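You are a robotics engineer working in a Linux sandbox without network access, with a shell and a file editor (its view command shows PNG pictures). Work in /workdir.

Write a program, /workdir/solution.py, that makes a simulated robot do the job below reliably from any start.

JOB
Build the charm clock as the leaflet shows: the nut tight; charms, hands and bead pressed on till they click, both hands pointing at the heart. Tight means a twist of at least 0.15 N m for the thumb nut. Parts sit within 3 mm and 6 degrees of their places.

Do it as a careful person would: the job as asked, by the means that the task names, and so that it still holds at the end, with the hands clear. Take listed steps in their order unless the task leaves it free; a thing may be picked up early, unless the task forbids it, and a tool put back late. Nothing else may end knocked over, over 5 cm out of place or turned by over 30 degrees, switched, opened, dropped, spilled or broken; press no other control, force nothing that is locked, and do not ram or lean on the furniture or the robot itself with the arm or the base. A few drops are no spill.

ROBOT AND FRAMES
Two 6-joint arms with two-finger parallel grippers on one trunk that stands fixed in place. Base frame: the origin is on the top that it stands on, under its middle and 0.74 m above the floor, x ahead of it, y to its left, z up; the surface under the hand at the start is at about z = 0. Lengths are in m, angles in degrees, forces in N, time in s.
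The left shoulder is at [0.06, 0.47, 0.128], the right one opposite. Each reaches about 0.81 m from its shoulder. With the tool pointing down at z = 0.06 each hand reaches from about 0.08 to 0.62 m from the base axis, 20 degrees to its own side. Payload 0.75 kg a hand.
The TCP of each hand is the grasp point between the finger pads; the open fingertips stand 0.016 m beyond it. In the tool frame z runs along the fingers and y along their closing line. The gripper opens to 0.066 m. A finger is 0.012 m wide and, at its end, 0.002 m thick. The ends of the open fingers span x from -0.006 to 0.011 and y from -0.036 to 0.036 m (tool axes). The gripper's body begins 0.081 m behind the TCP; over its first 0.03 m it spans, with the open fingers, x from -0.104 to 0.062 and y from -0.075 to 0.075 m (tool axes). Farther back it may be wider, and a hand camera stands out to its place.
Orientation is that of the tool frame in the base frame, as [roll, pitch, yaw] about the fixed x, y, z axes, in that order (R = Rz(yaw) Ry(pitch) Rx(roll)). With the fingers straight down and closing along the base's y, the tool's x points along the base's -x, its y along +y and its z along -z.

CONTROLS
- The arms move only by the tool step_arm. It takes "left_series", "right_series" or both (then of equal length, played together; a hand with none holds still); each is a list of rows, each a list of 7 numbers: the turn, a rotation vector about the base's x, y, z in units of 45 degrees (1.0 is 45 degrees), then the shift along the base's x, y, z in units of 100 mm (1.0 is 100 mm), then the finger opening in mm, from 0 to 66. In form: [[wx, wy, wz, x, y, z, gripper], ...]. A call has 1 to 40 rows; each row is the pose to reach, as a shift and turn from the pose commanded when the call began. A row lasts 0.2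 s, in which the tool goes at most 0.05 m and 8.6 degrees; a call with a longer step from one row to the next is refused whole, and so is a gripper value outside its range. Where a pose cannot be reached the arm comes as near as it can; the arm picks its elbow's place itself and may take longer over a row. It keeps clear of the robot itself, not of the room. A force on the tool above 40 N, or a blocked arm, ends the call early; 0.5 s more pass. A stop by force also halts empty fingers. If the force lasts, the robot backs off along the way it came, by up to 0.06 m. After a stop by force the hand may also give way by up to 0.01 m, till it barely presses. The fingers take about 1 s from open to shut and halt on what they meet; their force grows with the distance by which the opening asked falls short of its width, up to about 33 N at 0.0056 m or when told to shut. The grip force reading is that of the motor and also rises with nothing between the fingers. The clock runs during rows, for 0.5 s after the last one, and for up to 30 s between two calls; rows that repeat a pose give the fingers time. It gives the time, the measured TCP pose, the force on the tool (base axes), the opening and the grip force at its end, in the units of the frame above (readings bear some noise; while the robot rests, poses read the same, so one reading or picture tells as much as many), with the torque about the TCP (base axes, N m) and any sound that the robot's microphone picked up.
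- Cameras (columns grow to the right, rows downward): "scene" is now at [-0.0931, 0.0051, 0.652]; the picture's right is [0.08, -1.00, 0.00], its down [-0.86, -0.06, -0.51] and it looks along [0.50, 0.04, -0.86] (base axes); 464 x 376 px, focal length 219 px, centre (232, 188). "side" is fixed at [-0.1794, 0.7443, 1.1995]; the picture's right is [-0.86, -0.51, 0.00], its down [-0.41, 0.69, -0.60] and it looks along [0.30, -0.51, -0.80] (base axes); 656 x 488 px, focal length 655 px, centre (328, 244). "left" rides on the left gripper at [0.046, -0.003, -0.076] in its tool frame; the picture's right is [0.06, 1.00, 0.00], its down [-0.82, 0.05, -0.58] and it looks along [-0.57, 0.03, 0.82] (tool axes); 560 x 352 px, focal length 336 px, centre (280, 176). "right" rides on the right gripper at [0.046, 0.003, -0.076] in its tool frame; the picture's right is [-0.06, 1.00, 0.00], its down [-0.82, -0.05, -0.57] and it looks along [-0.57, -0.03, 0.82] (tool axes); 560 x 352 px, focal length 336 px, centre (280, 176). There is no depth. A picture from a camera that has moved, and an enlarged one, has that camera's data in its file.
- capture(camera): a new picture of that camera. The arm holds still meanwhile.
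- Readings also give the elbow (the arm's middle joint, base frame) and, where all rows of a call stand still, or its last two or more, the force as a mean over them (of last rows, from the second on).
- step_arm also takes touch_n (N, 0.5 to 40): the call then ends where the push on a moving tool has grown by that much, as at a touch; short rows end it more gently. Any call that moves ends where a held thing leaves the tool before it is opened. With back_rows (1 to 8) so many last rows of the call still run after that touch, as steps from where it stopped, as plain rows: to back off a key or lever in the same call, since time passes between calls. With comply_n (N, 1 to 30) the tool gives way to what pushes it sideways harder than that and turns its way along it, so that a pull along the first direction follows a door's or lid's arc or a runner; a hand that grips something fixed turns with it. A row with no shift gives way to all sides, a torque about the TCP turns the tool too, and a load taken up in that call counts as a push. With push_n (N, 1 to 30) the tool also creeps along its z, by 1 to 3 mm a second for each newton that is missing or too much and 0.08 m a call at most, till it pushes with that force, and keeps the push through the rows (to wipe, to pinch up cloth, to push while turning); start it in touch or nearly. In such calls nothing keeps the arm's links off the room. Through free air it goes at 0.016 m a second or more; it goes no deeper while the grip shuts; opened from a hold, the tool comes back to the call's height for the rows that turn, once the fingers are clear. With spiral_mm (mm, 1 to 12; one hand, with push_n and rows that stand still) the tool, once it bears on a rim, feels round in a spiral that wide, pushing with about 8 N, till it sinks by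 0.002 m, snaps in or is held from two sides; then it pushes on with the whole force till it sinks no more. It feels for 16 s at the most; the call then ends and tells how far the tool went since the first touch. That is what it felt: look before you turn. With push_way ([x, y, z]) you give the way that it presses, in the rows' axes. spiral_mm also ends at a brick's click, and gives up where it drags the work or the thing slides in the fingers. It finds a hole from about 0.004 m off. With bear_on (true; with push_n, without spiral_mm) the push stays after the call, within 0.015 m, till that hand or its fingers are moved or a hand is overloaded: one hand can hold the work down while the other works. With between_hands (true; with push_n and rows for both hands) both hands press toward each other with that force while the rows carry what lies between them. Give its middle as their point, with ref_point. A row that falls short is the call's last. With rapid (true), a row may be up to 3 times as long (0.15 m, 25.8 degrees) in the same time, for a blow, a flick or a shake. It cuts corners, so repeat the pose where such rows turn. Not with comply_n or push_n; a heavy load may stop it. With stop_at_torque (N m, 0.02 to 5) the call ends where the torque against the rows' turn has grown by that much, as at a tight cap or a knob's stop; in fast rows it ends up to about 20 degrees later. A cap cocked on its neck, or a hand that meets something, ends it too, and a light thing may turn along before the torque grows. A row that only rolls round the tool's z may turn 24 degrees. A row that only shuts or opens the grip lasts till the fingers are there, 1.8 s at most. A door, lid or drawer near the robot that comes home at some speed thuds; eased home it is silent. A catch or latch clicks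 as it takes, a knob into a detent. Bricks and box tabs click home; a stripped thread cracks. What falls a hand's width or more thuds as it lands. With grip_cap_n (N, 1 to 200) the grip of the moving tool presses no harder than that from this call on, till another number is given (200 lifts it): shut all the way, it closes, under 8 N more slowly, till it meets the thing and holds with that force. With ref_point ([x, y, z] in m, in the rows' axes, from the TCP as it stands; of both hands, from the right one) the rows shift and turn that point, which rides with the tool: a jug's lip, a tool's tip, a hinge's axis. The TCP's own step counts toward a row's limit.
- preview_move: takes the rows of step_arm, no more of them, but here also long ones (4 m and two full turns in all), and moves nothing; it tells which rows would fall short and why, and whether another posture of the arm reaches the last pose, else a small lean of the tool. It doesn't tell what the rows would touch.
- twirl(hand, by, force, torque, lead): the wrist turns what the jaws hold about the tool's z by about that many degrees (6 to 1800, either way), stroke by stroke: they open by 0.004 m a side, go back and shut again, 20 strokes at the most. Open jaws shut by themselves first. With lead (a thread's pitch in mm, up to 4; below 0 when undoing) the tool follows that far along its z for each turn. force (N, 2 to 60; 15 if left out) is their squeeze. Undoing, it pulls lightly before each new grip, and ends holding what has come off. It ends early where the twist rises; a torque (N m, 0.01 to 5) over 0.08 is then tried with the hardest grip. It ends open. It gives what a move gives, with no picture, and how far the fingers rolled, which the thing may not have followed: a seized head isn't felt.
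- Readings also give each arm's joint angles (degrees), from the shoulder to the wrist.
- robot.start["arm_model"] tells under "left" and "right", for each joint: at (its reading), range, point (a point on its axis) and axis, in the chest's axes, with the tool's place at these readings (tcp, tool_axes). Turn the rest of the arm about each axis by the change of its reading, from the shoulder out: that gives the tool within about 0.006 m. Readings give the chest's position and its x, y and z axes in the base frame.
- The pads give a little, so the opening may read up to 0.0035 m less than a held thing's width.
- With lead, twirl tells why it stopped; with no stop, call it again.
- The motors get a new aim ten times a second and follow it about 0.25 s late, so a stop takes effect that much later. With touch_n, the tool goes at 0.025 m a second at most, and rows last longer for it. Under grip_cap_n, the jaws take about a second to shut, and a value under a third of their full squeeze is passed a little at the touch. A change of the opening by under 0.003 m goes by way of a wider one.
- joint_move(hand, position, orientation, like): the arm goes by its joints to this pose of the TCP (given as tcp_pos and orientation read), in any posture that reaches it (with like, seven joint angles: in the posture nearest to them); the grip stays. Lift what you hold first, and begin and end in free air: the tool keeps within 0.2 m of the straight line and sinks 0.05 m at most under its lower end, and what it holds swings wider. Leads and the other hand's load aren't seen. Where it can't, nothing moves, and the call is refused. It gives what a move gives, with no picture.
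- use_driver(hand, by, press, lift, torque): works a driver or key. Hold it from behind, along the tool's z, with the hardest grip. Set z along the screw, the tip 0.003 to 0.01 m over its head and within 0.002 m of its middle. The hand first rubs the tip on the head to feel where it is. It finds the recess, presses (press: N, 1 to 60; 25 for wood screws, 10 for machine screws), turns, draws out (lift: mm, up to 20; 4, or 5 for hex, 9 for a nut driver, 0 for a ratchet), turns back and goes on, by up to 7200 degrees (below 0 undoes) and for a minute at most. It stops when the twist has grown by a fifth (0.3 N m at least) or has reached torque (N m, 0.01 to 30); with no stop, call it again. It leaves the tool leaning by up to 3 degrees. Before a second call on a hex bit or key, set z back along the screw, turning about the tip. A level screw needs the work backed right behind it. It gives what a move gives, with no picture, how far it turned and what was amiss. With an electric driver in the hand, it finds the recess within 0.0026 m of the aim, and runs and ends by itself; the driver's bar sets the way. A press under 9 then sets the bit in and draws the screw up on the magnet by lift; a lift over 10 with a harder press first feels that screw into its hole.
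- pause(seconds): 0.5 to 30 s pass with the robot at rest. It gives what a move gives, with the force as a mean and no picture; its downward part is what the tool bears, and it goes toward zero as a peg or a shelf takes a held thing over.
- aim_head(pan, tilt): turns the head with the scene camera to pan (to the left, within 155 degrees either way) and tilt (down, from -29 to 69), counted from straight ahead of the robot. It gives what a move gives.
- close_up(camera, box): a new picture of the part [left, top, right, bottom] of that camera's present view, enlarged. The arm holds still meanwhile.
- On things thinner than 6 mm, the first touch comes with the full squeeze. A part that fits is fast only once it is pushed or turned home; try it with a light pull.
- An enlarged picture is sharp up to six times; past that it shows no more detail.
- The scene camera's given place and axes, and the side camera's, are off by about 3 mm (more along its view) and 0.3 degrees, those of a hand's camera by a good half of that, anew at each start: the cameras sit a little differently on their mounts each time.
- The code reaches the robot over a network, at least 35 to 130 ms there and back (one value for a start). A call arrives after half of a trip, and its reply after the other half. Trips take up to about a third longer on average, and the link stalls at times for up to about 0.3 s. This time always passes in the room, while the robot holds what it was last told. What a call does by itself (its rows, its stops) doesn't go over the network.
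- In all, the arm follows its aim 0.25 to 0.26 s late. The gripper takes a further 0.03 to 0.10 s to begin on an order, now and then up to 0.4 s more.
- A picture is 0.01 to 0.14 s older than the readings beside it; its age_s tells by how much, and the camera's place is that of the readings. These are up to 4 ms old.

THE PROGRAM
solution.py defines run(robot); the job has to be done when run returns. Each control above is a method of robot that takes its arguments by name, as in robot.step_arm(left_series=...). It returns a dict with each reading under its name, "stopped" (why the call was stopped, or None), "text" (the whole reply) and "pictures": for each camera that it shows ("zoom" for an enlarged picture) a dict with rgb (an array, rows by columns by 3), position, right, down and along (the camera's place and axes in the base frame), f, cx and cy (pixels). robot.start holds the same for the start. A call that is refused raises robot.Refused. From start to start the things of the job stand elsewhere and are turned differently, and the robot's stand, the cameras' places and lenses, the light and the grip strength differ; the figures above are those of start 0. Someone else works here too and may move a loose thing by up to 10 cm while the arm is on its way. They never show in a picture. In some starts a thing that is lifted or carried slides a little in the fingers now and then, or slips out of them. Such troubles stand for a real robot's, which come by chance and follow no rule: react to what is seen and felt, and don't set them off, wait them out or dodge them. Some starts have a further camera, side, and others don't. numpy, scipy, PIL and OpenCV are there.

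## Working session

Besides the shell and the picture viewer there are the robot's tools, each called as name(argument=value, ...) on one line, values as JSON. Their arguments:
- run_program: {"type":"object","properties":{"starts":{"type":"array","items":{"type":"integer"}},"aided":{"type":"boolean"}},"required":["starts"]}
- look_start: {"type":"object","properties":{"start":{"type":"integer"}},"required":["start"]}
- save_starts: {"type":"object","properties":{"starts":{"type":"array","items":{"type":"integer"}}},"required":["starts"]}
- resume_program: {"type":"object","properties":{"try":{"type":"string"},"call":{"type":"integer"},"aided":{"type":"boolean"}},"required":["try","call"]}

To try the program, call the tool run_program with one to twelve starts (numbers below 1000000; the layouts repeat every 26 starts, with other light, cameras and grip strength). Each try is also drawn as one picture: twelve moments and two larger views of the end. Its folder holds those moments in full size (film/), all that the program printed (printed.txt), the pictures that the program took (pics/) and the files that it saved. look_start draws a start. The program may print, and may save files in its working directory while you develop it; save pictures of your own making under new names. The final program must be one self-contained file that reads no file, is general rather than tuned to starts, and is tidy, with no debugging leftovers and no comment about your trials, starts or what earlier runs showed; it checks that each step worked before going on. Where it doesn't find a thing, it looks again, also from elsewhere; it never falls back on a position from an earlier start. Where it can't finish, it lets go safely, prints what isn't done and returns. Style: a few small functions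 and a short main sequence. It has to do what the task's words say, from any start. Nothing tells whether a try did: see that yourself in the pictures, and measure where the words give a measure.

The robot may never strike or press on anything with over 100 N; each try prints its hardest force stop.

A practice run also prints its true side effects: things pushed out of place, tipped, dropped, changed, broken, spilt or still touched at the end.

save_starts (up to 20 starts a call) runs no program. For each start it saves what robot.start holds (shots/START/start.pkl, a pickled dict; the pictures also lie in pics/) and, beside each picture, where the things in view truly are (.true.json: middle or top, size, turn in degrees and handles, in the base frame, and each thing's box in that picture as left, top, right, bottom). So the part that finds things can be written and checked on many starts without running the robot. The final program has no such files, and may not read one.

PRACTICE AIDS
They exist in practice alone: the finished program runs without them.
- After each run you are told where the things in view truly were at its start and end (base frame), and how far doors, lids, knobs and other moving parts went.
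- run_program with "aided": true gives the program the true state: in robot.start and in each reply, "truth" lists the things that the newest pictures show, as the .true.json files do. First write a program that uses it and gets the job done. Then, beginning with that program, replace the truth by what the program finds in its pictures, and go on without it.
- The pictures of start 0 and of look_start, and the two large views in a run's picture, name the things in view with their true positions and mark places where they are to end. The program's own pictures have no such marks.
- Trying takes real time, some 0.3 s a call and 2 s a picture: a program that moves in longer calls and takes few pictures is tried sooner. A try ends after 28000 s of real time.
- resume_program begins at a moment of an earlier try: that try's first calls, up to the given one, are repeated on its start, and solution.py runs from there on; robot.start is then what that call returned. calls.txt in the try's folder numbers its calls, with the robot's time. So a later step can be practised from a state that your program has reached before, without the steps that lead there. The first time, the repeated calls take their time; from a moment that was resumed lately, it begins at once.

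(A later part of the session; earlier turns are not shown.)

View /workdir/m1.png

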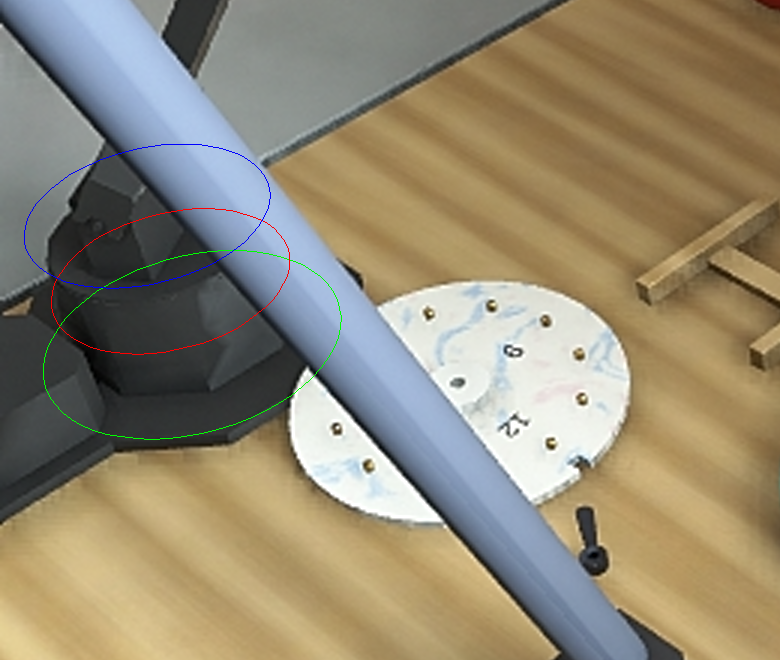

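```bash
cd /workdir; awk -F'[\\[|]' '$2>=8 && $2<=135' runs/046_start279/out.txt | cut -c1-150 | grep -v "^$" | head -130
```

```text
[8|6s] find_clock [276.6  20.2   0.0] y-1.2 t0.0 leaflet [ 470.0 -130.0    0.0] y0.0 t0.0
[9|6s] STEP dial real 18s
[13|6s] PICK dial left cost 0.4 at [357.4 413.4  16.7] y-78.4 t4.9 heading -93 tilt 0 spin 0
[14|14s]    l cmd[  25.6  -52.5 -205.2]94° got[  22.6  -50.5 -200.1] z82.6 F[0.9 0.7 1.6] Tz-0.02 w49.7 
[15|14s]  sight dial [350.5 409.3   8.7] y-78.8 t5.7 d [-6.9 -4.1 -8.0] share 0.96
[16|15s]    l cmd[ -4.2 -11.3 -27.3]1° got[ -4.4 -10.7 -26.1] z55.5 F[-0.4 -0.2  2.1] Tz-0.07 w49.7 
[17|16s]    l cmd[ 0.2 -0.5 -3.8]0° got[ 0.5 -0.4 -3.9] z51.6 F[-0.4  0.1  1.3] Tz-0.02 w49.7 
[18|16s]  sight dial [350.5 409.7   8.6] y-78.7 t5.6 d [-0.0  0.4 -0.1] share 0.98
[19|17s]    l cmd[ -0.6   0.6 -15.1]0° got[  0.0  -0.1 -13.9] z37.0 F[0.7 0.0 1.7] Tz-0.04 w49.7 
[20|18s]    l cmd[-0.6  0.7 -3.7]0° got[-0.5  0.2 -3.8] z33.2 F[1.1 0.1 1.8] Tz0.00 w49.7 
[21|18s]  sight dial [350.2 410.0   8.2] y-78.7 t5.6 d [-0.3  0.3 -0.3] share 0.92
[22|19s]    l cmd[0.0 0.0 0.0]0° got[-0.6 -0.7 -0.7] z31.7 F[0.6 0.8 4.7] Tz-0.01 w36.0 
[23|25s]    l cmd[ -68.6 -388.4   91.3]78° got[ -68.7 -386.9   88.1] z119.8 F[ 1.0 -0.3 -0.7] Tz-0.02 w35.8 
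[24|25s]  sight dial [284.5  26.2 100.9] y1.4 t3.2 d [8.1 3.9 5.1] share 0.98
[25|26s]    l cmd[ -7.7  -4.8 -16.6]4° got[ -5.5  -3.9 -21.4] z98.4 F[ 1.3 -3.4  6.6] Tz-0.04 w35.8 
[26|26s]  sight dial [278.5  22.0  79.5] y-0.2 t2.5 d [-0.3  0.6  0.3] share 1.00
[27|28s]    l cmd[-2.8 -1.4  0.0]3° got[-5.1 -1.5 -6.5] z91.9 F[ 2.0 -4.8 -2.4] Tz-0.01 w35.1 
[28|28s]    l cmd[2.3 0.1 0.0]1° got[ 2.4  0.5 -5.0] z86.9 F[ 3.1 -5.8 -1.9] Tz-0.01 w35.1 
[29|28s]  sight dial [276.0  21.1  68.0] y0.1 t3.5 d [-0.7  0.3 -0.1] share 1.00
[30|30s]    l cmd[ 0.0  0.0 24.8]0° got[-0.6  1.4 19.9] z106.8 F[ 1.2 -0.7 -4.1] Tz-0.01 w35.1 
[31|31s]    l cmd[-0.0 -1.9 -5.4]4° got[ 0.9 -3.8 -0.6] z106.2 F[ 3.4 -4.9 -2.7] Tz0.04 w35.1 
[32|32s]    l cmd[-0.9  1.9 -4.9]0° got[-0.7  2.1 -4.7] z101.5 F[ 3.2 -5.9 -1.6] Tz0.01 w35.1 
[33|32s]  sight dial [276.6  20.2  82.3] y-1.4 t0.4 d [-0.2 -0.1 -0.5] share 1.00
[34|32s]  sight dial [276.6  20.2  82.3] y-1.4 t0.4 d [ 0.0  0.0 -0.0] share 1.00
[35|32s]  sight dial [276.6  20.2  82.2] y-1.4 t0.4 d [ 0.0  0.0 -0.0] share 1.00
[36|34s]    l cmd[ -0.1  -0.2 -38.8]0° got[ -0.1  -0.7 -22.7] z78.8 F[-0.9 -0.1 -0.5] Tz0.02 w35.1 
[37|35s]    l cmd[  0.0   0.5 -18.4]2° got[ 0.1 -0.2 -4.1] z74.7 F[-1.9  5.7 16.8] Tz-0.02 w35.1 
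[38|35s]  sight dial [277.4  19.5  55.9] y-0.2 t1.1 d [0.5 0.4 0.5] share 1.00
[39|36s]    l cmd[ -0.6   0.7 -15.1]1° got[ 0.1 -0.3 -0.2] z74.5 F[-5.3 12.7 32.1] Tz0.04 w35.1 
[40|36s]  sight dial [277.3  19.3  56.0] y-0.7 t0.4 d [-0.2  0.3  0.3] share 1.00
[41|37s] EVENT None stopped in row 2 (left hand): the force on the tool passed its limit at 46 N (the readings are from after the stop); the commanded
[41|37s]    l cmd[ -0.7   0.9 -15.2]1° got[0.1 0.0 0.2] z74.7 F[-0.3  1.4  0.6] Tz0.02 w35.1 stopped in row 2 (left hand): the force on the tool passe
[42|37s]  sight dial [277.2  19.3  55.9] y-1.1 t0.3 d [-0.2 -0.0 -0.3] share 1.00
[43|39s]    l cmd[ -0.7   0.9 -15.1]0° got[-0.2  0.0  0.0] z74.7 F[-4.2  8.1 19.5] Tz0.00 w34.9 
[43|39s]  lower from [ -0.5   0.9 -31.9] [0.8 0.1 0.1]
[44|39s]    l cmd[ 0.0  0.0 -3.5]0° got[-0.1  0.0  0.0] z74.7 F[-3.5  9.7 21.1] Tz-0.06 w34.9 
[44|39s]  lowered to [ -0.4   0.9 -31.9] [1.0 0.4 0.2] F21
[44|39s] !! seat_dial the dial did not go down the spindle
[44|39s] TAKE_STOCK clicks 0 done 0
[45|40s]    l cmd[ 0.0  0.0 15.8]0° got[-0.9  1.9 -2.2] z72.5 F[-1.8  3.7 -2.2] Tz0.00 w34.9 
[46|46s]    l cmd[ 59.5 453.8 207.5]23° got[ 58.0 447.5 209.7] z282.2 F[-2.7 -0.1 -3.6] Tz-0.01 w34.7 
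[48|46s] find_clock [276.3  20.9   0.0] y-1.2 t0.0 leaflet [ 470.0 -130.0    0.0] y0.0 t0.0
[48|46s] SET_DOWN dial [357.4 413.4  16.7] y-78.4 t4.9
[49|52s]    l cmd[  21.9  -44.7 -227.4]100° got[  24.0  -42.5 -221.4] z60.8 F[-0.1  0.4 -0.4] Tz-0.05 w34.7 
[49|52s]  lower from [ -2.1  -2.2 -26.0] [ 1.1 -0.6  0.3]
[50|53s]    l cmd[-1.3 -1.3 -3.5]0° got[-1.6  0.1 -5.1] z55.7 F[0.8 0.4 0.0] Tz-0.04 w34.7 
[51|54s]    l cmd[-0.3 -1.4 -3.5]0° got[-0.4 -0.3 -2.6] z53.1 F[ 0.7  0.7 -0.3] Tz-0.02 w34.7 
[52|55s]    l cmd[-0.1 -1.2 -3.5]0° got[ 0.3 -1.3 -2.6] z50.5 F[ 1.1  0.2 -0.3] Tz-0.02 w34.7 
[53|56s]    l cmd[-0.3 -0.4 -3.5]0° got[ 0.0 -0.2 -4.5] z46.0 F[ 0.0 -0.1  0.2] Tz-0.05 w34.7 
[54|56s]    l cmd[-0.3 -0.3 -3.5]0° got[-0.2 -0.2 -3.3] z42.7 F[ 0.5  0.7 -0.2] Tz-0.03 w34.7 
[55|57s]    l cmd[-0.1 -0.2 -3.5]0° got[-0.2 -0.2 -4.1] z38.6 F[ 0.3  0.3 -0.3] Tz-0.06 w34.7 
[56|58s]    l cmd[-0.0 -0.0 -3.5]0° got[-0.5 -0.4 -3.5] z35.1 F[ 1.3  0.5 -0.2] Tz-0.05 w34.7 
[57|59s]    l cmd[ 0.3  0.2 -3.5]0° got[ 1.3 -0.3 -0.5] z34.6 F[-2.3  1.6  8.9] Tz-0.06 w34.7 
[57|59s]  lowered to [-0.8  0.6  0.2] [ 1.2 -0.1 -0.1] F9
[58|60s]    l cmd[0.0 0.0 3.6]0° got[0.0 0.0 0.0] z34.6 F[0.2 1.0 4.6] Tz0.01 w34.7 
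[59|61s]    l cmd[0.0 0.0 0.0]0° got[0.0 0.0 0.0] z34.6 F[ 1.1 -0.7  1.3] Tz0.02 w48.9 
[59|61s]  release roll -96.6
[60|62s]    l cmd[ 0.0  0.0 40.0]0° got[-5.7 -0.5 33.4] z68.0 F[-0.1 -0.9 -1.5] Tz0.01 w48.9 
[61|66s]    l cmd[-15.5  52.1 212.0]100° got[-11.4  49.6 216.0] z284.0 F[-1.9 -0.5 -2.1] Tz0.02 w48.9 
[62|66s] STEP dial real 125s
[66|66s] PICK dial left cost 0.4 at [359.3 423.2  16.5] y-77.2 t4.6 heading -77 tilt 0 spin 0
[67|72s]    l cmd[  23.6  -39.7 -206.8]76° got[  25.0  -38.5 -202.2] z81.8 F[-0.6  0.0  0.8] Tz-0.02 w49.7 
[68|72s]  sight dial [371.0 441.1   1.9] y-76.6 t1.8 d [ 11.7  17.9 -14.6] share 0.99
[69|73s]    l cmd[ 11.3  10.2 -32.8]4° got[ 10.1   9.9 -31.1] z49.7 F[-0.1  0.4  1.1] Tz0.05 w49.7 
[70|74s]    l cmd[ 1.2  0.3 -4.8]0° got[ 1.5  0.2 -5.2] z44.5 F[0.1 0.2 1.5] Tz0.00 w49.7 
[71|74s] !! sight the dial is not where it was
[71|74s] !! pick_up the dial is not where it was
[71|74s] !! seat_dial the dial is not where it was
[71|74s] TAKE_STOCK clicks 0 done 0
[72|78s]    l cmd[-41.7  32.0 236.0]77° got[-39.8  32.9 226.2] z270.2 F[-0.2  0.4 -0.4] Tz-0.01 w49.7 
[76|78s] find_clock [276.3  20.8   0.0] y-1.2 t0.0 leaflet [ 470.0 -130.0    0.0] y0.0 t0.0
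[77|78s] STEP dial real 157s
[81|78s] PICK dial left cost 0.5 at [411.0 486.0   9.2] y-77.6 t0.7 heading -78 tilt 0 spin 0
[82|86s]    l cmd[  78.2   17.9 -200.5]77° got[  75.7   17.1 -190.8] z79.4 F[0.5 0.4 1.8] Tz-0.04 w49.7 
[83|86s]  sight dial [404.5 482.5  -0.0] y-78.1 t0.8 d [-6.6 -3.6 -9.2] share 0.98
[84|88s]    l cmd[ -3.2  -8.2 -32.6]1° got[ -3.4  -6.1 -32.3] z46.3 F[0.1 0.8 0.6] Tz0.03 w49.7 
[85|89s]    l cmd[ 0.2 -2.1 -3.5]0° got[ 0.5 -2.4 -3.2] z43.1 F[0.6 0.2 0.9] Tz0.01 w49.7 
[86|89s]  sight dial [404.2 482.6  -0.2] y-78.0 t0.7 d [-0.3  0.1 -0.1] share 0.97
[87|90s]    l cmd[ -0.8   0.7 -15.5]0° got[ -2.6   1.4 -15.0] z27.5 F[1.0 0.3 2.1] Tz-0.04 w49.7 
[88|91s]    l cmd[ 1.9 -0.7 -3.0]0° got[ 0.2 -0.3 -3.4] z24.1 F[-0.6 -0.8  0.9] Tz0.01 w49.7 
[89|92s]    l cmd[ 1.7 -0.4  0.0]0° got[-0.3 -0.1 -1.5] z22.6 F[-4.4  0.6  2.1] Tz0.02 w49.6 
[90|92s]  sight dial [404.1 483.0  -0.4] y-78.0 t0.7 d [-0.1  0.4 -0.2] share 0.97
[91|93s]    l cmd[0.0 0.0 0.0]0° got[0.8 0.2 0.8] z22.5 F[-5.7 -0.7  2.2] Tz0.04 w37.5 
[92|97s] EVENT thud stopped in row 16 (left hand): the held thing left the tool; the commanded pose is now the measured one
[92|97s]    l cmd[-124.2 -459.0   98.6]77° got[-102.0  -46.4  108.3] z130.8 F[ 0.5 -0.7  0.2] Tz0.02 w0.2 thud stopped in row 16 (left hand): the held
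[92|97s] !! seat_dial the dial slipped out
[92|97s] TAKE_STOCK clicks 0 done 0
[93|98s]    l cmd[0.0 0.0 0.0]0° got[-0.5  0.1  0.0] z130.8 F[-0.9 -0.1 -0.1] Tz0.04 w16.8 
[93|98s]  release roll -61.6
[94|99s]    l cmd[ 0.0  0.0 40.0]0° got[ 0.2  0.1 34.0] z164.8 F[ 0.8  0.6 -2.9] Tz-0.02 w16.8 
[95|102s]    l cmd[ 28.7  36.2 115.2]70° got[ 28.5  34.7 117.7] z282.5 F[-1.3  0.0 -2.3] Tz-0.01 w16.8 
[99|102s] find_clock [276.3  20.8   0.0] y-1.2 t0.0 leaflet [ 470.0 -130.0    0.0] y0.0 t0.0
[100|102s] STEP dial real 198s
[104|102s] PICK dial left cost 0.5 at [336.7 485.6   8.4] y-77.5 t0.7 heading -78 tilt 0 spin 0
[105|110s]    l cmd[   6.0   20.0 -213.5]77° got[   7.4   21.5 -206.5] z76.0 F[ 0.5 -0.9  2.2] Tz-0.01 w50.1 
[106|110s]  sight dial [330.0 482.0  -0.2] y-78.0 t0.8 d [-6.7 -3.6 -8.6] share 0.97
[107|112s]    l cmd[ -6.5 -10.7 -29.3]1° got[ -6.5  -8.8 -28.4] z46.3 F[ 1.5 -0.5  2.3] Tz-0.06 w50.1 
[108|112s]    l cmd[ 0.0 -1.9 -3.7]0° got[ 0.5 -1.9 -3.8] z42.5 F[ 1.8 -0.8  1.2] Tz-0.03 w50.1 
[109|112s]  sight dial [329.7 482.5  -0.1] y-77.9 t0.7 d [-0.3  0.5  0.0] share 0.99
[110|114s]    l cmd[ -0.9   0.8 -14.9]0° got[ -0.9   0.3 -13.8] z28.1 F[0.9 0.4 0.9] Tz-0.02 w50.1 
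[111|114s]    l cmd[ 0.0  0.5 -3.6]0° got[-1.0 -0.2 -3.6] z24.5 F[ 0.4 -0.8  1.9] Tz-0.01 w50.1 
[112|115s]    l cmd[ 1.0  0.7 -0.0]0° got[-0.2  0.0 -1.8] z22.7 F[-0.6  0.0  1.6] Tz-0.02 w50.1 
[113|115s]  sight dial [329.4 482.8  -0.2] y-77.9 t0.7 d [-0.3  0.3 -0.1] share 0.98
[114|116s]    l cmd[0.0 0.0 0.0]0° got[0.1 0.0 0.5] z22.7 F[-2.4 -0.6  1.7] Tz0.01 w37.5 
[115|123s]    l cmd[ -48.8 -458.3   98.7]77° got[ -45.7 -457.5   95.6] z118.3 F[ 0.3 -0.9  0.1] Tz0.01 w37.5 
[116|123s]  sight dial [288.8  25.8  99.7] y-0.3 t3.0 d [9.5 3.7 3.7] share 0.99
[117|124s]    l cmd[-12.2  -4.0 -15.6]3° got[ -6.2  -1.3 -20.3] z98.0 F[ 3.8 -2.6  6.3] Tz-0.05 w37.5 
[118|124s]  sight dial [282.2  23.8  79.7] y-0.9 t0.9 d [-0.2  0.0  0.6] share 1.00
[119|126s]    l cmd[-6.1 -2.8  0.0]1° got[-5.7 -1.7 -1.1] z96.9 F[ 1.3 -3.8 -1.3] Tz-0.05 w37.5 
[120|126s]    l cmd[-0.4 -1.1  0.0]0° got[-4.6 -1.7 -1.2] z95.7 F[ 1.6 -0.9 -1.0] Tz-0.01 w37.5 
[121|127s]    l cmd[4.2 0.6 0.0]0° got[0.0 0.0 0.0] z95.7 F[-0.5  3.7 -2.1] Tz-0.02 w37.5 
[122|127s]  sight dial [272.3  20.4  77.2] y-1.5 t0.2 d [ 0.2  0.3 -0.3] share 1.00
[123|128s]    l cmd[ 0.0  0.0 15.8]0° got[ 0.1  0.0 10.1] z105.8 F[-1.5  2.4 -2.5] Tz0.02 w37.5 
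[124|129s]    l cmd[ 3.9  0.4 -4.6]1° got[ 4.3 -1.4  0.4] z106.2 F[ 0.7 -2.7 -1.4] Tz0.02 w37.5 
[125|130s]    l cmd[-0.4  1.8 -5.0]0° got[-0.9  1.9 -6.9] z99.3 F[ 1.7 -3.9 -1.0] Tz0.01 w37.5 
[126|130s]  sight dial [275.7  20.5  80.8] y-1.3 t0.3 d [-0.1 -0.4  0.0] share 1.00
[127|130s]  sight dial [275.7  20.5  80.7] y-1.3 t0.3 d [ 0.0 -0.0 -0.1] share 1.00
[128|130s]  sight dial [275.7  20.5  80.7] y-1.3 t0.4 d [-0.0  0.0  0.0] share 1.00
[129|132s]    l cmd[  0.6   0.2 -37.5]0° got[ -0.2  -0.7 -27.9] z71.4 F[ 0.6  0.3 -0.2] Tz0.03 w37.5 
[130|133s]    l cmd[  0.8   0.9 -12.4]1° got[ -0.6   1.1 -12.8] z58.6 F[-1.3 -0.6 -0.6] Tz0.03 w37.5 
[131|134s]    l cmd[ 1.4 -0.2 -2.0]0° got[-0.1  0.3 -4.3] z54.3 F[-2.7  1.1 -0.8] Tz0.03 w37.5 
[132|134s]  sight dial [275.3  22.1  36.2] y-1.1 t0.4 d [0.5 0.6 0.5] share 1.00
[133|135s]    l cmd[ 1.0 -1.1  0.0]0° got[ 0.6 -0.3 -1.0] z53.3 F[-3.0  3.9 -2.4] Tz0.01 w37.5 
[134|136s]    l cmd[ 0.4 -0.8  0.0]0° got[ 0.3 -0.6 -0.9] z52.4 F[-3.2  4.7 -2.1] Tz0.01 w37.5 
[135|136s]  sight dial [276.1  21.3  34.3] y-1.1 t0.4 d [-0.1  0.1  0.0] share 1.00
[135|136s]  lower from [  0.2  -0.3 -10.3] [-0.4 -0.1 -0.1]
```

```bash
cd /workdir; cat src/d_finding.py
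```

```text
# ---------------------------------------------------------------- finding the parts

# For each kind: its colour, radius and height (mm), and the turn after which it looks the same.
LOOKS = {
    "case": ("teal", 100, 24, 360), "dial": ("white", 100, 16, 360), "nut": ("brass", 12, 9, 0),
    "heart": ("red", 12, 12, 360), "star": ("yellow", 11, 12, 72),
    "blue flower": ("blue", 14, 12, 72), "pink flower": ("pink", 14, 12, 72),
    "hour hand": ("black", 8, 9, 360), "minute hand": ("orange", 8, 9, 360), "bead": ("green", 8, 12, 0),
}
HUES = {"red": (-10, 14), "orange": (12, 34), "brass": (30, 60), "yellow": (42, 75),
        "green": (80, 150), "blue": (200, 250), "pink": (-65, -9)}

# The sides, as bearings in a part's own frame, on which it stands on edge; and its pitch where it lies on its head.
VALLEYS, ALL_ROUND, BLADE_EDGES = range(18, 360, 72), range(0, 360, 30), (86.5, 273.5)
EDGES = {"nut": ALL_ROUND, "bead": ALL_ROUND, "heart": (0, 135, 225), "star": VALLEYS, "blue flower": VALLEYS,
         "pink flower": VALLEYS, "hour hand": BLADE_EDGES, "minute hand": BLADE_EDGES}
ON_HEAD = {**dict.fromkeys(EDGES, 180), "hour hand": 171.7, "minute hand": 174.5}
NUT_OVER = pose(turn([0, 180, 0]), 9 * MM * UP)  # The nut looks the same either way up.


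def lowest(kind, T):
    points = np.vstack([carry(T, solid.rings).reshape(-1, 3) for solid in MODELS[kind]])
    return points[points[:, 2] < points[:, 2].min() + 0.01 * MM].mean(0)


def middle(kind, T):
    return carry(T, LOOKS[kind][2] * MM / 2 * UP)


def lying(kind, place, pitch, edge):
    """The pose of a part on a level place, pitched from upright over that edge."""
    T = pose(turn([0, pitch, 0]) @ turn([0, 0, -edge]))
    return place @ nudged(T, -np.r_[middle(kind, T)[:2], lowest(kind, T)[2]])


def place_of(kind, T):
    """The level place under a part."""
    return level(*middle(kind, T)[:2], lowest(kind, T)[2], yaw_of(T))


def contrast(view, colour, inside, outside):
    """How clearly each inner point has more of the colour than its outer one; 0 where that isn't seen."""
    inside, outside = view.project(inside), view.project(outside)
    image, flat = view.likeness(colour), (-1, inside.shape[-2], 2)
    fall = sample(image, inside.reshape(flat)) - sample(image, outside.reshape(flat))
    return np.tanh(np.maximum(fall.reshape(inside.shape[:-1]), -0.3)) * view.shows(inside) * view.shows(outside)


def round_patches(view, kind, z, most):
    """The places at height z where a patch of that kind's colour and size stands out."""
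    colour, radius, height, _ = LOOKS[kind]
    pixels = np.stack(np.meshgrid(*(np.arange(0, n, 3) for n in view.size)), -1)
    middles = view.on_level(pixels, z + height * MM / 2)
    inner, outer = max(0.55 * radius, radius - 14), radius + 4 + 0.4 * min(height, radius)
    score = np.mean([contrast(view, colour, middles + way * inner, middles + way * outer)
                     for way in np.c_[disc(MM, 12), np.zeros(12)]], 0)
    score = cv2.GaussianBlur(score, (0, 0), 1) * (view.hidden()[::3, ::3] == 0)
    score *= np.all(np.abs(middles[..., :2] - [0.3, 0]) < [0.38, 0.7], -1)
    peaks = (score == cv2.dilate(score, np.ones((9, 9)))) & (score > 0.3)
    return [level(x, y, z) for x, y, _ in middles[peaks][np.argsort(-score[peaks])][:most]]


def resemblance(view, kind, T, strict=True):
    """How well the model at T covers a patch of its own colour, from 0 to 1; if strict, also of its own hue."""
    colour, inside, around = LOOKS[kind][0], *np.zeros((2, *view.size[::-1]), np.uint8)
    for solid in MODELS[kind]:
        paint(inside, view, solid, T, 1)
        paint(around, view, solid, T, 1, grow=int(7 * MM * view.scale(T[:3, 3])) + 1)
    seen = (around > 0) & (view.hidden() == 0)
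    values, rgb, inside = view.likeness(colour)[seen], view.rgb[seen], inside[seen] > 0
    if min(inside.sum(), (~inside).sum()) < 20:
        return 0.0
    high, low = np.percentile(values[inside], 65), np.median(values[~inside])
    patch = values > (high + low) / 2
    if high < low + 0.3 or not np.any(patch & inside):
        return 0.0
    hue, strength, _ = cv2.cvtColor(np.median(rgb[patch & inside], 0)[None, None], cv2.COLOR_RGB2HSV)[0, 0]
    first, last = HUES.get(colour, (0, 360))
    if strict and ((hue - first) % 360 > last - first or (strength < 0.15 if colour in HUES else strength > 0.35)):
        return 0.0
    return np.sum(patch & inside) / np.sum(patch | inside)


def refit(view, kind, T, spin=20):
    """The pose near T that suits the picture, and its score."""
    T, share = fit([view], MODELS[kind], T, 0.002, [0.02, 0.02, 0.004, 1, 1, spin])
    return T, np.sqrt(share) * resemblance(view, kind, T)


def hole_darkness(view, kind, T):
    """How much darker than the rest the middle is of that face of the part which is turned to the camera."""
    face = LOOKS[kind][2] * (carry(inv(T), view.pose[:3, 3])[2] > 0)
    ring = carry(T, np.c_[disc(7.5 if kind == "nut" else 5.5, 12), np.full(12, face)] * MM)
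    hole, rest = sample(view.rgb, view.project([0.2 * ring + 0.8 * ring.mean(0), ring])).max(-1)
    return 1 - hole.mean() / np.percentile(rest, 35)


def identify(view, kind, place, reach=0.005, pitch=0, edge=0):
    """Tries that kind's model on a level place, turned every way. Gives the best pose and its score."""
    solids, period = MODELS[kind], 360 if pitch == 90 else LOOKS[kind][3]
    yaws = np.arange(0, max(period, 1), 2 if "hand" in kind else 18 if period == 72 else 30)
    stance = lying(kind, np.eye(4), pitch, edge)
    poses = [place @ level(0, 0, 0, yaw) @ stance for yaw in yaws]
    if "hand" in kind:
        blades = np.array([carry(T, np.linspace([14, 0, 2], [42, 0, 2], 8) * MM) for T in poses])
        aside = np.array([np.cross(UP, T[:3, 0]) * 9 * MM for T in poses])[:, None]
        clear = np.minimum(*(contrast(view, solids[0].colour, blades, blades + way * aside) for way in (1, -1)))
        poses = [poses[clear.sum(1).argmax()]]
    return refit(view, kind, max((slide(view, solids, T, reach) for T in poses), key=lambda f: f[1])[0])


def judge(view, kind, place, T):
    """Tries the stance of T on that place. Gives the pose and a score for its outline and for the hole in its foot."""
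    T = nudged(T, gap(place, place_of(kind, T))[0])
    T, score = refit(view, kind, slide(view, MODELS[kind], T, 0.008)[0], 4)
    eye = carry(inv(T), view.pose[:3, 3])
    misfit = abs(np.clip(3 * hole_darkness(view, kind, T), 0, 1) - (eye[2] < 0 or kind == "nut"))
    return T, score - ("hand" not in kind) * misfit * min(abs(eye[2]) / norm(eye), 0.5) / 2


def how_it_lies(kind, *sightings):
    """The pose and score of a part that may lie on its foot, its head or its edge, from views with its place in each."""
    stances = [(0, 0), *[(ON_HEAD[kind], 0)] * (kind != "nut"), *((90, edge) for edge in EDGES[kind] if edge <= LOOKS[kind][3])]
    guesses = [identify(view, kind, place, 0.008, *stance)[0] for view, place in sightings for stance in stances]
    guesses += [nudged(T, degrees=180 * UP) for T in guesses if 45 < tilt_of(T) < 135 and "hand" not in kind]
    found = [[judge(view, kind, place, T) for view, place in sightings] for T in guesses]
    return max(max(found, key=lambda fits: sum(score for _, score in fits)), key=lambda f: f[1])


def recognise(view, kind, place, tumbled):
    """The exact place of a part and its score; only one that may have tumbled is tried in every stance."""
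    T, score = identify(view, kind, place)
    score *= kind != "nut" or hole_darkness(view, kind, T) > 0.15
    if tumbled and score < 0.66:
        T, score = how_it_lies(kind, (view, place))
    return level(*middle(kind, T)[:2], place[2, 3], yaw_of(T)), score


def spot(view, kind, z, tumbled):
    """The small parts of that kind that lie at height z in the picture, with their scores."""
    found = [recognise(view, kind, place, tumbled) for place in round_patches(view, kind, z, 7)
             if "hand" in kind or resemblance(view, kind, place)]
    return [(place, score) for place, score in found if score > 0.4]


def find_clutter(views):
    """The places on the table that are not seen to be bare: where an edge shows, or that no picture covers."""
    places = np.stack(np.meshgrid(np.arange(-0.1, 0.8, 0.003), np.arange(-0.8, 0.8, 0.003), 0), -1)[:, :, 0]
    bare = np.zeros(places.shape[:2], bool)
    for view in views:
        edges = cv2.morphologyEx(np.log(view.rgb + 0.05), cv2.MORPH_GRADIENT, np.ones((3, 3))).max(-1)
        pixels = view.project(places)
        bare |= view.shows(pixels) & (sample(cv2.dilate(edges, np.ones((5, 5))), pixels) < 0.3)
    return KDTree(places[~bare][:, :2])


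def find_case(view, T):
    """The case near T, turned by its square movement and its pin."""
    slack = [0.02, 0.02, 0.004, 0.2, 0.2, 5]
    T = fit([view], [SHELL], slide(view, [SHELL], T, 0.02)[0], 0.005, slack)[0]
    T, _ = max((slide(view, [MOVEMENT], nudged(T, degrees=(0, 0, a)), 0.002) for a in range(0, 90, 4)), key=lambda f: f[1])
    T = fit([view], [SHELL, MOVEMENT], T, 0.003, slack)[0]
    pin, *sides = (np.array([np.c_[np.full((4, 2), polar(95 * MM, quarter + a)), np.arange(25, 33, 2) * MM]
                             for quarter in (0, 90, 180, 270)]) for a in (0, 4, -4))
    evidence = sum(contrast(view, "brass", carry(T, pin), carry(T, side)).sum(1) for side in sides)
    return fit([view], MODELS["case"], T @ level(0, 0, 0, 90 * evidence.argmax()), 0.002, slack)


def find_dial(view, T, fitted=()):
    """The dial near T, turned by its pegs, its notch, its figures and the parts fitted to it."""
    plate, marks, slack = MODELS["dial"][:1], [*PEGS, *fitted], [0.02, 0.02, 0.01, 6, 6, 5]
    T = fit([view], plate, slide(view, plate, T, 0.02)[0], 0.012, slack)[0]
    T, _ = max((slide(view, marks, T @ level(0, 0, 0, a), 0.003) for a in range(0, 360 if fitted else 30, 3)), key=lambda f: f[1])
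    T, share = fit([view], [*MODELS["dial"], *fitted], T, 0.004, slack)

    def darkness(hour, x, y):
        points = np.stack(np.meshgrid(np.linspace(*x, 12), np.linspace(*y, 12), 6), -1)[:, :, 0] * MM
        return -sample(view.likeness("white"), view.project(carry(T @ level(0, 0, 0, -30 * hour), points))).mean()

    def evidence(h):
        return (darkness(h, (92, 97), (-3, 3)) - darkness(h, (84, 88), (-3, 3))
                + 3 * darkness(h, (38, 50), (-9, 9)) + sum(darkness(h + k, (38, 50), (-4, 4)) for k in (3, 6, 9)))

    return T @ level(0, 0, 0, 0 if fitted else -30 * max(range(12), key=evidence)), share


def match_clock(view, model, near, reach):
    """The clock within reach of where it was, tried at several turns about the part of it that is in view."""
    marks = [solid for solid in model if solid.middle[2] > 0.026]
    pivot = level(*view.on_level(view.centre, 0.03)[:2])
    starts = [slide(view, model, pivot @ level(0, 0, 0, a) @ inv(pivot) @ near, reach)[0] for a in (0, -5, 5)]
    starts += [slide(view, marks, starts[0] @ level(0, 0, 0, a), 0.004)[0] for a in (0, -5, 5, -10, 10)]
    found = []
    for T in starts:
        T = fit([view], model, T, 0.002 + reach / 6, [0.01, 0.01, 0.005, 100 * reach, 100 * reach, 3])[0]
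        T, share = fit([view], model, T, 0.002, [0.003, 0.003, 0.003, 1, 1, 1.5])
        found.append((T, min(share, 0.25 + fit([view], marks, T, 0.001, [1e-4] * 3 + [0.01] * 3)[1])))
        if found[-1][1] > 0.88:
            break
    return max(found, key=lambda f: f[1] - abs(wrap(yaw_of(f[0]) - yaw_of(near))) / 200)


def find_leaflet(view):
    """The middle of the leaflet's foot, with x toward its back; None if there is none."""
    y, z = np.linspace(-0.2, 0.2, 15), np.linspace(0.01, 0.1, 5)
    inside = np.vstack([np.c_[0 * y + 0.003, y, 0 * y + 0.005], *(np.c_[z * LEAN, 0 * z + s, z] for s in (0.204, -0.204))])
    outside = np.vstack([np.c_[0 * y - 0.008, y, 0 * y], *(np.c_[z * LEAN, 0 * z + s, z] for s in (0.222, -0.222))])
    places = np.stack(np.meshgrid(np.arange(0.3, 0.75, 0.005), np.arange(-0.35, 0.35, 0.01), 0), -1).reshape(-1, 1, 3)
    best = (0.3, None)
    for yaw in np.arange(-30, 31, 2):
        R = turn([0, 0, yaw]).T
        score = contrast(view, "white", places + inside @ R, places + outside @ R).mean(1)
        best = max(best, (score.max(), level(*places[score.argmax(), 0], yaw)), key=lambda found: found[0])
    return best[1]
```

```bash
cd /workdir; cat src/a_geometry.py src/c_vision.py
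```

```text
"""Builds the charm clock: dial, thumb nut, twelve charms, two hands and the bead.

The head camera finds the parts roughly. The hand cameras then fit 3D models to
the outlines of the part and of the clock, and the arm corrects until they agree.
Lengths are in m and angles in degrees; poses are 4 x 4 matrices in the base frame.
"""
import collections
import contextlib
import functools
from dataclasses import dataclass, replace

import cv2
import numpy as np
from scipy.spatial import KDTree
from scipy.spatial.transform import Rotation

MM = 0.001
UP = np.array([0.0, 0.0, 1.0])


class Trouble(Exception):
    """A step did not work."""


# ---------------------------------------------------------------- poses

def pose(rotation=np.eye(3), position=(0, 0, 0)):
    T = np.eye(4)
    T[:3, :3], T[:3, 3] = rotation, position
    return T


def turn(degrees):
    return Rotation.from_rotvec(degrees, degrees=True).as_matrix()


def turn_of(R):
    return Rotation.from_matrix(R).as_rotvec(degrees=True)


def level(x, y, z=0.0, yaw=0.0):
    return pose(turn([0, 0, yaw]), (x, y, z))


def nudged(T, shift=(0, 0, 0), degrees=(0, 0, 0)):
    """T shifted, and turned about its own origin, in the base axes."""
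    return pose(turn(degrees) @ T[:3, :3], T[:3, 3] + shift)


def gap(goal, T):
    """The shift and turn that take T to goal."""
    return goal[:3, 3] - T[:3, 3], turn_of(goal[:3, :3] @ T[:3, :3].T)


def moved_like(T, seen):
    """T, slid and turned in the level plane to where it was seen."""
    shift, turned = gap(seen, T)
    return nudged(T, shift * [1, 1, 0], turned * UP)


def carry(T, points):
    return np.asarray(points) @ T[:3, :3].T + T[:3, 3]


def wrap(angle, period=360.0):
    return (angle + period / 2) % period - period / 2


def bearing(vector):
    return np.degrees(np.arctan2(vector[1], vector[0]))


def polar(radius, angle):
    return np.stack([radius * np.cos(np.radians(angle)), radius * np.sin(np.radians(angle))], -1)


def yaw_of(T):
    return bearing(T[:2, 0])


def tilt_of(T):
    return np.degrees(np.arccos(np.clip(T[2, 2], -1, 1)))


def righting(T):
    """The smallest turn that sets T's z axis upright."""
    axis = np.cross(T[:3, 2], [0, 0, 1])
    return axis / max(norm(axis), 1e-9) * tilt_of(T)


inv, norm = np.linalg.inv, np.linalg.norm


# ---------------------------------------------------------------- fitting models to pictures

# How much a pixel looks like each colour, from its shares of red, green and blue
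# and its brightness. Each rises by about 1 from the surroundings to the thing.
LIKENESS = {
    "blue": lambda r, g, b, v: (b - np.maximum(r, g)) / 0.14,
    "pink": lambda r, g, b, v: np.minimum(r - g, 2.5 * (b - g)) / 0.14,
    "red": lambda r, g, b, v: (r - np.maximum(g, b)) / 0.22,
    "yellow": lambda r, g, b, v: np.minimum(2 * g - r - b, r - b) / 0.16,
    "brass": lambda r, g, b, v: (np.minimum(r, g) - b) / 0.13,
    "orange": lambda r, g, b, v: (r - g) / 0.12,
    "green": lambda r, g, b, v: (g - np.maximum(r, b)) / 0.16,
    "teal": lambda r, g, b, v: (np.minimum(g, b) - r) / 0.14,
    "black": lambda r, g, b, v: -np.log(r * v + 0.05) / 0.6 - np.maximum(r - b, 0) / 0.3,
    "white": lambda r, g, b, v: np.log(np.minimum(np.minimum(r, g), b) * v + 0.05) / 0.3,
}


def likeness(rgb, colour):
    total = rgb.sum(-1) + 0.08
    return LIKENESS[colour](*np.moveaxis(rgb + 0.08 / 3, -1, 0) / total, total)


class View:
    """A picture and the pose of the camera that took it."""

    def __init__(self, picture, correction=np.eye(4), blockers=()):
        axes = np.stack([picture[k] for k in ("right", "down", "along")], 1)
        self.pose = correction @ pose(Rotation.from_matrix(axes).as_matrix(), picture["position"])
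        self.rgb = cv2.GaussianBlur(picture["rgb"].astype(np.float32) / 255, (0, 0), 0.7)
        self.f, self.centre = picture["f"], np.array([picture["cx"], picture["cy"]]) - 0.5
        self.size = np.array(self.rgb.shape[1::-1])
        self.blockers = list(blockers)
        self.maps, self.mask = {}, None

    def local(self, points):
        return (np.asarray(points) - self.pose[:3, 3]) @ self.pose[:3, :3]

    def project(self, points):
        p = self.local(points)
        return self.centre + self.f * p[..., :2] / np.maximum(p[..., 2:], 0.005)

    def on_level(self, pixels, z):
        rays = (pixels - self.centre) / self.f @ self.pose[:3, :2].T + self.pose[:3, 2]
        return self.pose[:3, 3] + rays * (z - self.pose[2, 3]) / np.minimum(rays[..., 2:], -0.05)

    def shows(self, pixels, margin=0):
        return np.all((pixels >= margin) & (pixels <= self.size - 1 - margin), -1)

    def scale(self, point):
        """Pixels per metre at that point."""
        return self.f / max(self.local(point)[2], 0.03)

    def hidden(self):
        """255 where something stands in the way."""
        if self.mask is None:
            self.mask = np.zeros(self.size[::-1], np.uint8)
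            for solid, T in self.blockers:
                paint(self.mask, self, solid, T, 255, grow=3)
        return self.mask

    def likeness(self, colour):
        if colour not in self.maps:
            self.maps[colour] = likeness(self.rgb, colour).astype(np.float32)
        return self.maps[colour]

    def mend_glare(self):
        """Gives the washed-out pixels the colour of brass. Tells whether there were any."""
        glare = self.rgb[..., :2].min(-1) > 0.92
        self.rgb[glare], self.maps = (0.9, 0.7, 0.2), {}
        return glare.any()


def sample(image, pixels):
    pixels = pixels.astype(np.float32)
    return cv2.remap(image, pixels[..., 0], pixels[..., 1], cv2.INTER_LINEAR, borderMode=cv2.BORDER_REPLICATE)


def paint(canvas, view, solid, T, value, grow=0):
    """Draws the solid's image."""
    rings = np.round(np.clip(view.project(carry(T, solid.rings)), -9000, 9000) * 16).astype(np.int32)
    if solid.convex:
        shapes = [cv2.convexHull(rings.reshape(-1, 2))]
    else:
        ahead = np.roll(rings, -1, 1)
        sides = np.stack([rings[:-1], ahead[:-1], ahead[1:], rings[1:]], 2)[:1 if T[2, 2] > 0.9 else None]
        shapes = [*rings, *sides.reshape(-1, 4, 2)]
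    for shape in shapes:
        cv2.fillPoly(canvas, [shape], value, cv2.LINE_8, 4)
        if grow:
            cv2.polylines(canvas, [shape], True, value, 2 * grow, cv2.LINE_8, 4)


def outline(view, solids, T):
    """The visible outline: points of the model, their outward normals in the picture, and colours."""
    eye = carry(inv(T), view.pose[:3, 3])
    solids = sorted(solids, key=lambda s: (round(s.rings[0, 0, 2], 4), -norm(s.middle - eye)))
    labels = np.zeros(view.size[::-1], np.uint8)
    for k, solid in enumerate(solids, 1):
        paint(labels, view, solid, T, k)
    labels |= view.hidden()
    colours = np.array([""] + [s.colour for s in solids] + [""] * (255 - len(solids)))
    found = [(np.zeros((0, 3)), np.zeros((0, 2)), colours[:0])]
    for k, solid in enumerate(solids, 1):
        if not solid.colour:
            continue
        points, along, outward = solid.rim(eye)
        pixels, ahead, out = (view.project(carry(T, points + 1e-4 * d)) for d in (0, along, outward))
        normals = (ahead - pixels)[:, ::-1] * [1, -1]
        normals *= np.sign(np.sum(normals * (out - pixels), 1))[:, None] / (norm(normals, axis=1)[:, None] + 1e-12)
        keep = view.shows(pixels, 5) & (view.local(carry(T, points))[:, 2] > 0.02)
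        points, pixels, normals = points[keep], pixels[keep], normals[keep]
        inner, outer = (labels[tuple(np.round(pixels + d * normals).astype(int).T[::-1])] for d in (-1.5, 2.5))
        keep = (colours[inner] == solid.colour) & (outer < k) & (colours[outer] != solid.colour)
        found.append((points[keep], normals[keep], colours[np.full(keep.sum(), k)]))
    return [np.concatenate(column) for column in zip(*found)]


def edge_offsets(view, pixels, normals, colours, reach):
    """How far along each normal the colour's edge lies (pixels), and how clear it is (0 to 1)."""
    step = max(0.5, reach / 16)
    ticks = np.arange(-reach, reach + step / 2, step)
    line = pixels[:, None] + normals[:, None] * ticks[:, None]
    out = normals[:, None]
    fall = np.zeros(line.shape[:2])
    for colour in set(colours):
        mine, span = colours == colour, max(2.5, 1.5 * step)
        image = view.likeness(colour)
        fall[mine] = sample(image, (line - span * out)[mine]) - sample(image, (line + span * out)[mine])
    clear = np.clip(fall * 1.6, 0, 1) * view.shows(line, 2)
    sharp = norm(sample(view.rgb, line - 1.2 * step * out) - sample(view.rgb, line + 1.2 * step * out), axis=-1)
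    score = clear * (sharp + 0.01) * np.exp(-0.5 * (ticks / reach) ** 2)
    best, rows = np.clip(score.argmax(1), 1, len(ticks) - 2), np.arange(len(pixels))
    before, peak, after = (score[rows, best + i] for i in (-1, 0, 1))
    fine = np.clip(0.5 * (after - before) / np.maximum(2 * peak - before - after, 1e-9), -1, 1)
    return ticks[best] + fine * step, clear[rows, best] * (peak >= np.maximum(before, after))


def slide(view, solids, T, reach):
    """Slides the model across the picture to where its outline matches best. Gives the pose and a score."""
    points, normals, colours = outline(view, solids, T)
    if len(points) < 10:
        return T, 0.0
    keep = slice(None, None, 1 + len(points) // 250)
    points, normals, colours = carry(T, points[keep]), normals[keep], colours[keep]
    scale = view.scale(points.mean(0))
    step = max(1.0, reach * scale / 10)
    ticks = np.arange(-int(reach * scale / step), int(reach * scale / step) + 1) * step
    shifts = np.stack(np.meshgrid(ticks, ticks), -1).reshape(-1, 1, 2)
    score = np.zeros(len(shifts))
    for colour in set(colours):
        mine = colours == colour
        pixels, out = view.project(points[mine]) + shifts, normals[mine] * max(2.0, step)
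        fall = sample(view.likeness(colour), pixels - out) - sample(view.likeness(colour), pixels + out)
        score += np.clip(fall, -0.3, 1).sum(1) / len(points)
    best = np.argmax(score * (1 - 0.1 * (norm(shifts[:, 0], axis=1) / (reach * scale)) ** 2))
    return nudged(T, view.pose[:3, :2] @ shifts[best, 0] / scale), score[best]


def fit(views, solids, T, reach, slack, prior=None):
    """Moves the model until its outline lies on the edges in the pictures.

    slack tells how far it may well be from prior: x, y, z and three turns.
    Gives the pose and the share of the outline that found its edge.
    """
    prior = T if prior is None else prior
    stiffness = np.diag(1 / np.square(slack))
    share = 0.0
    for stage in (1, 0.6, 0.35, 0.2, 0.1, 0.1):
        rows = []
        for view in views:
            points, normals, colours = outline(view, solids, T)
            if len(points) < 5:
                continue
            points = carry(T, points)
            pixels, scale = view.project(points), view.scale(points.mean(0))
            span = max(reach * stage * scale, 0.7 * MM * scale, 3.0)
            offsets, clear = edge_offsets(view, pixels, normals, colours, span)
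            moves = [carry(nudged(T, x[:3], x[3:]) @ inv(T), points) for x in np.diag([1e-5] * 3 + [0.01] * 3)]
            slopes = np.sum((view.project(np.array(moves)) - pixels) * normals, -1).T / ([1e-5] * 3 + [0.01] * 3)
            noise = np.hypot(0.5, 0.15 * MM * scale) * np.sqrt(max(1, len(points) / 80))
            rows.append(np.c_[slopes, offsets, clear, np.full((len(points), 2), [max(span / 4, 0.8), noise])])
        if not rows:
            return T, 0.0
        rows = np.vstack(rows)
        slopes, (offsets, clear, spread, noise) = rows[:, :6], rows[:, 6:].T
        x = np.zeros(6)
        for softness in (3, 2, 1, 1, 1):
            weights = clear / (1 + ((offsets - slopes @ x) / (spread * softness)) ** 2) ** 2 / noise ** 2
            x = np.linalg.solve(slopes.T * weights @ slopes + stiffness,
                                slopes.T * weights @ offsets + stiffness @ np.r_[gap(prior, T)])
        T = nudged(T, x[:3], x[3:])
        share = np.mean((clear > 0.3) & (np.abs(offsets - slopes @ x) < 1.8 * spread))
    return T, share
```

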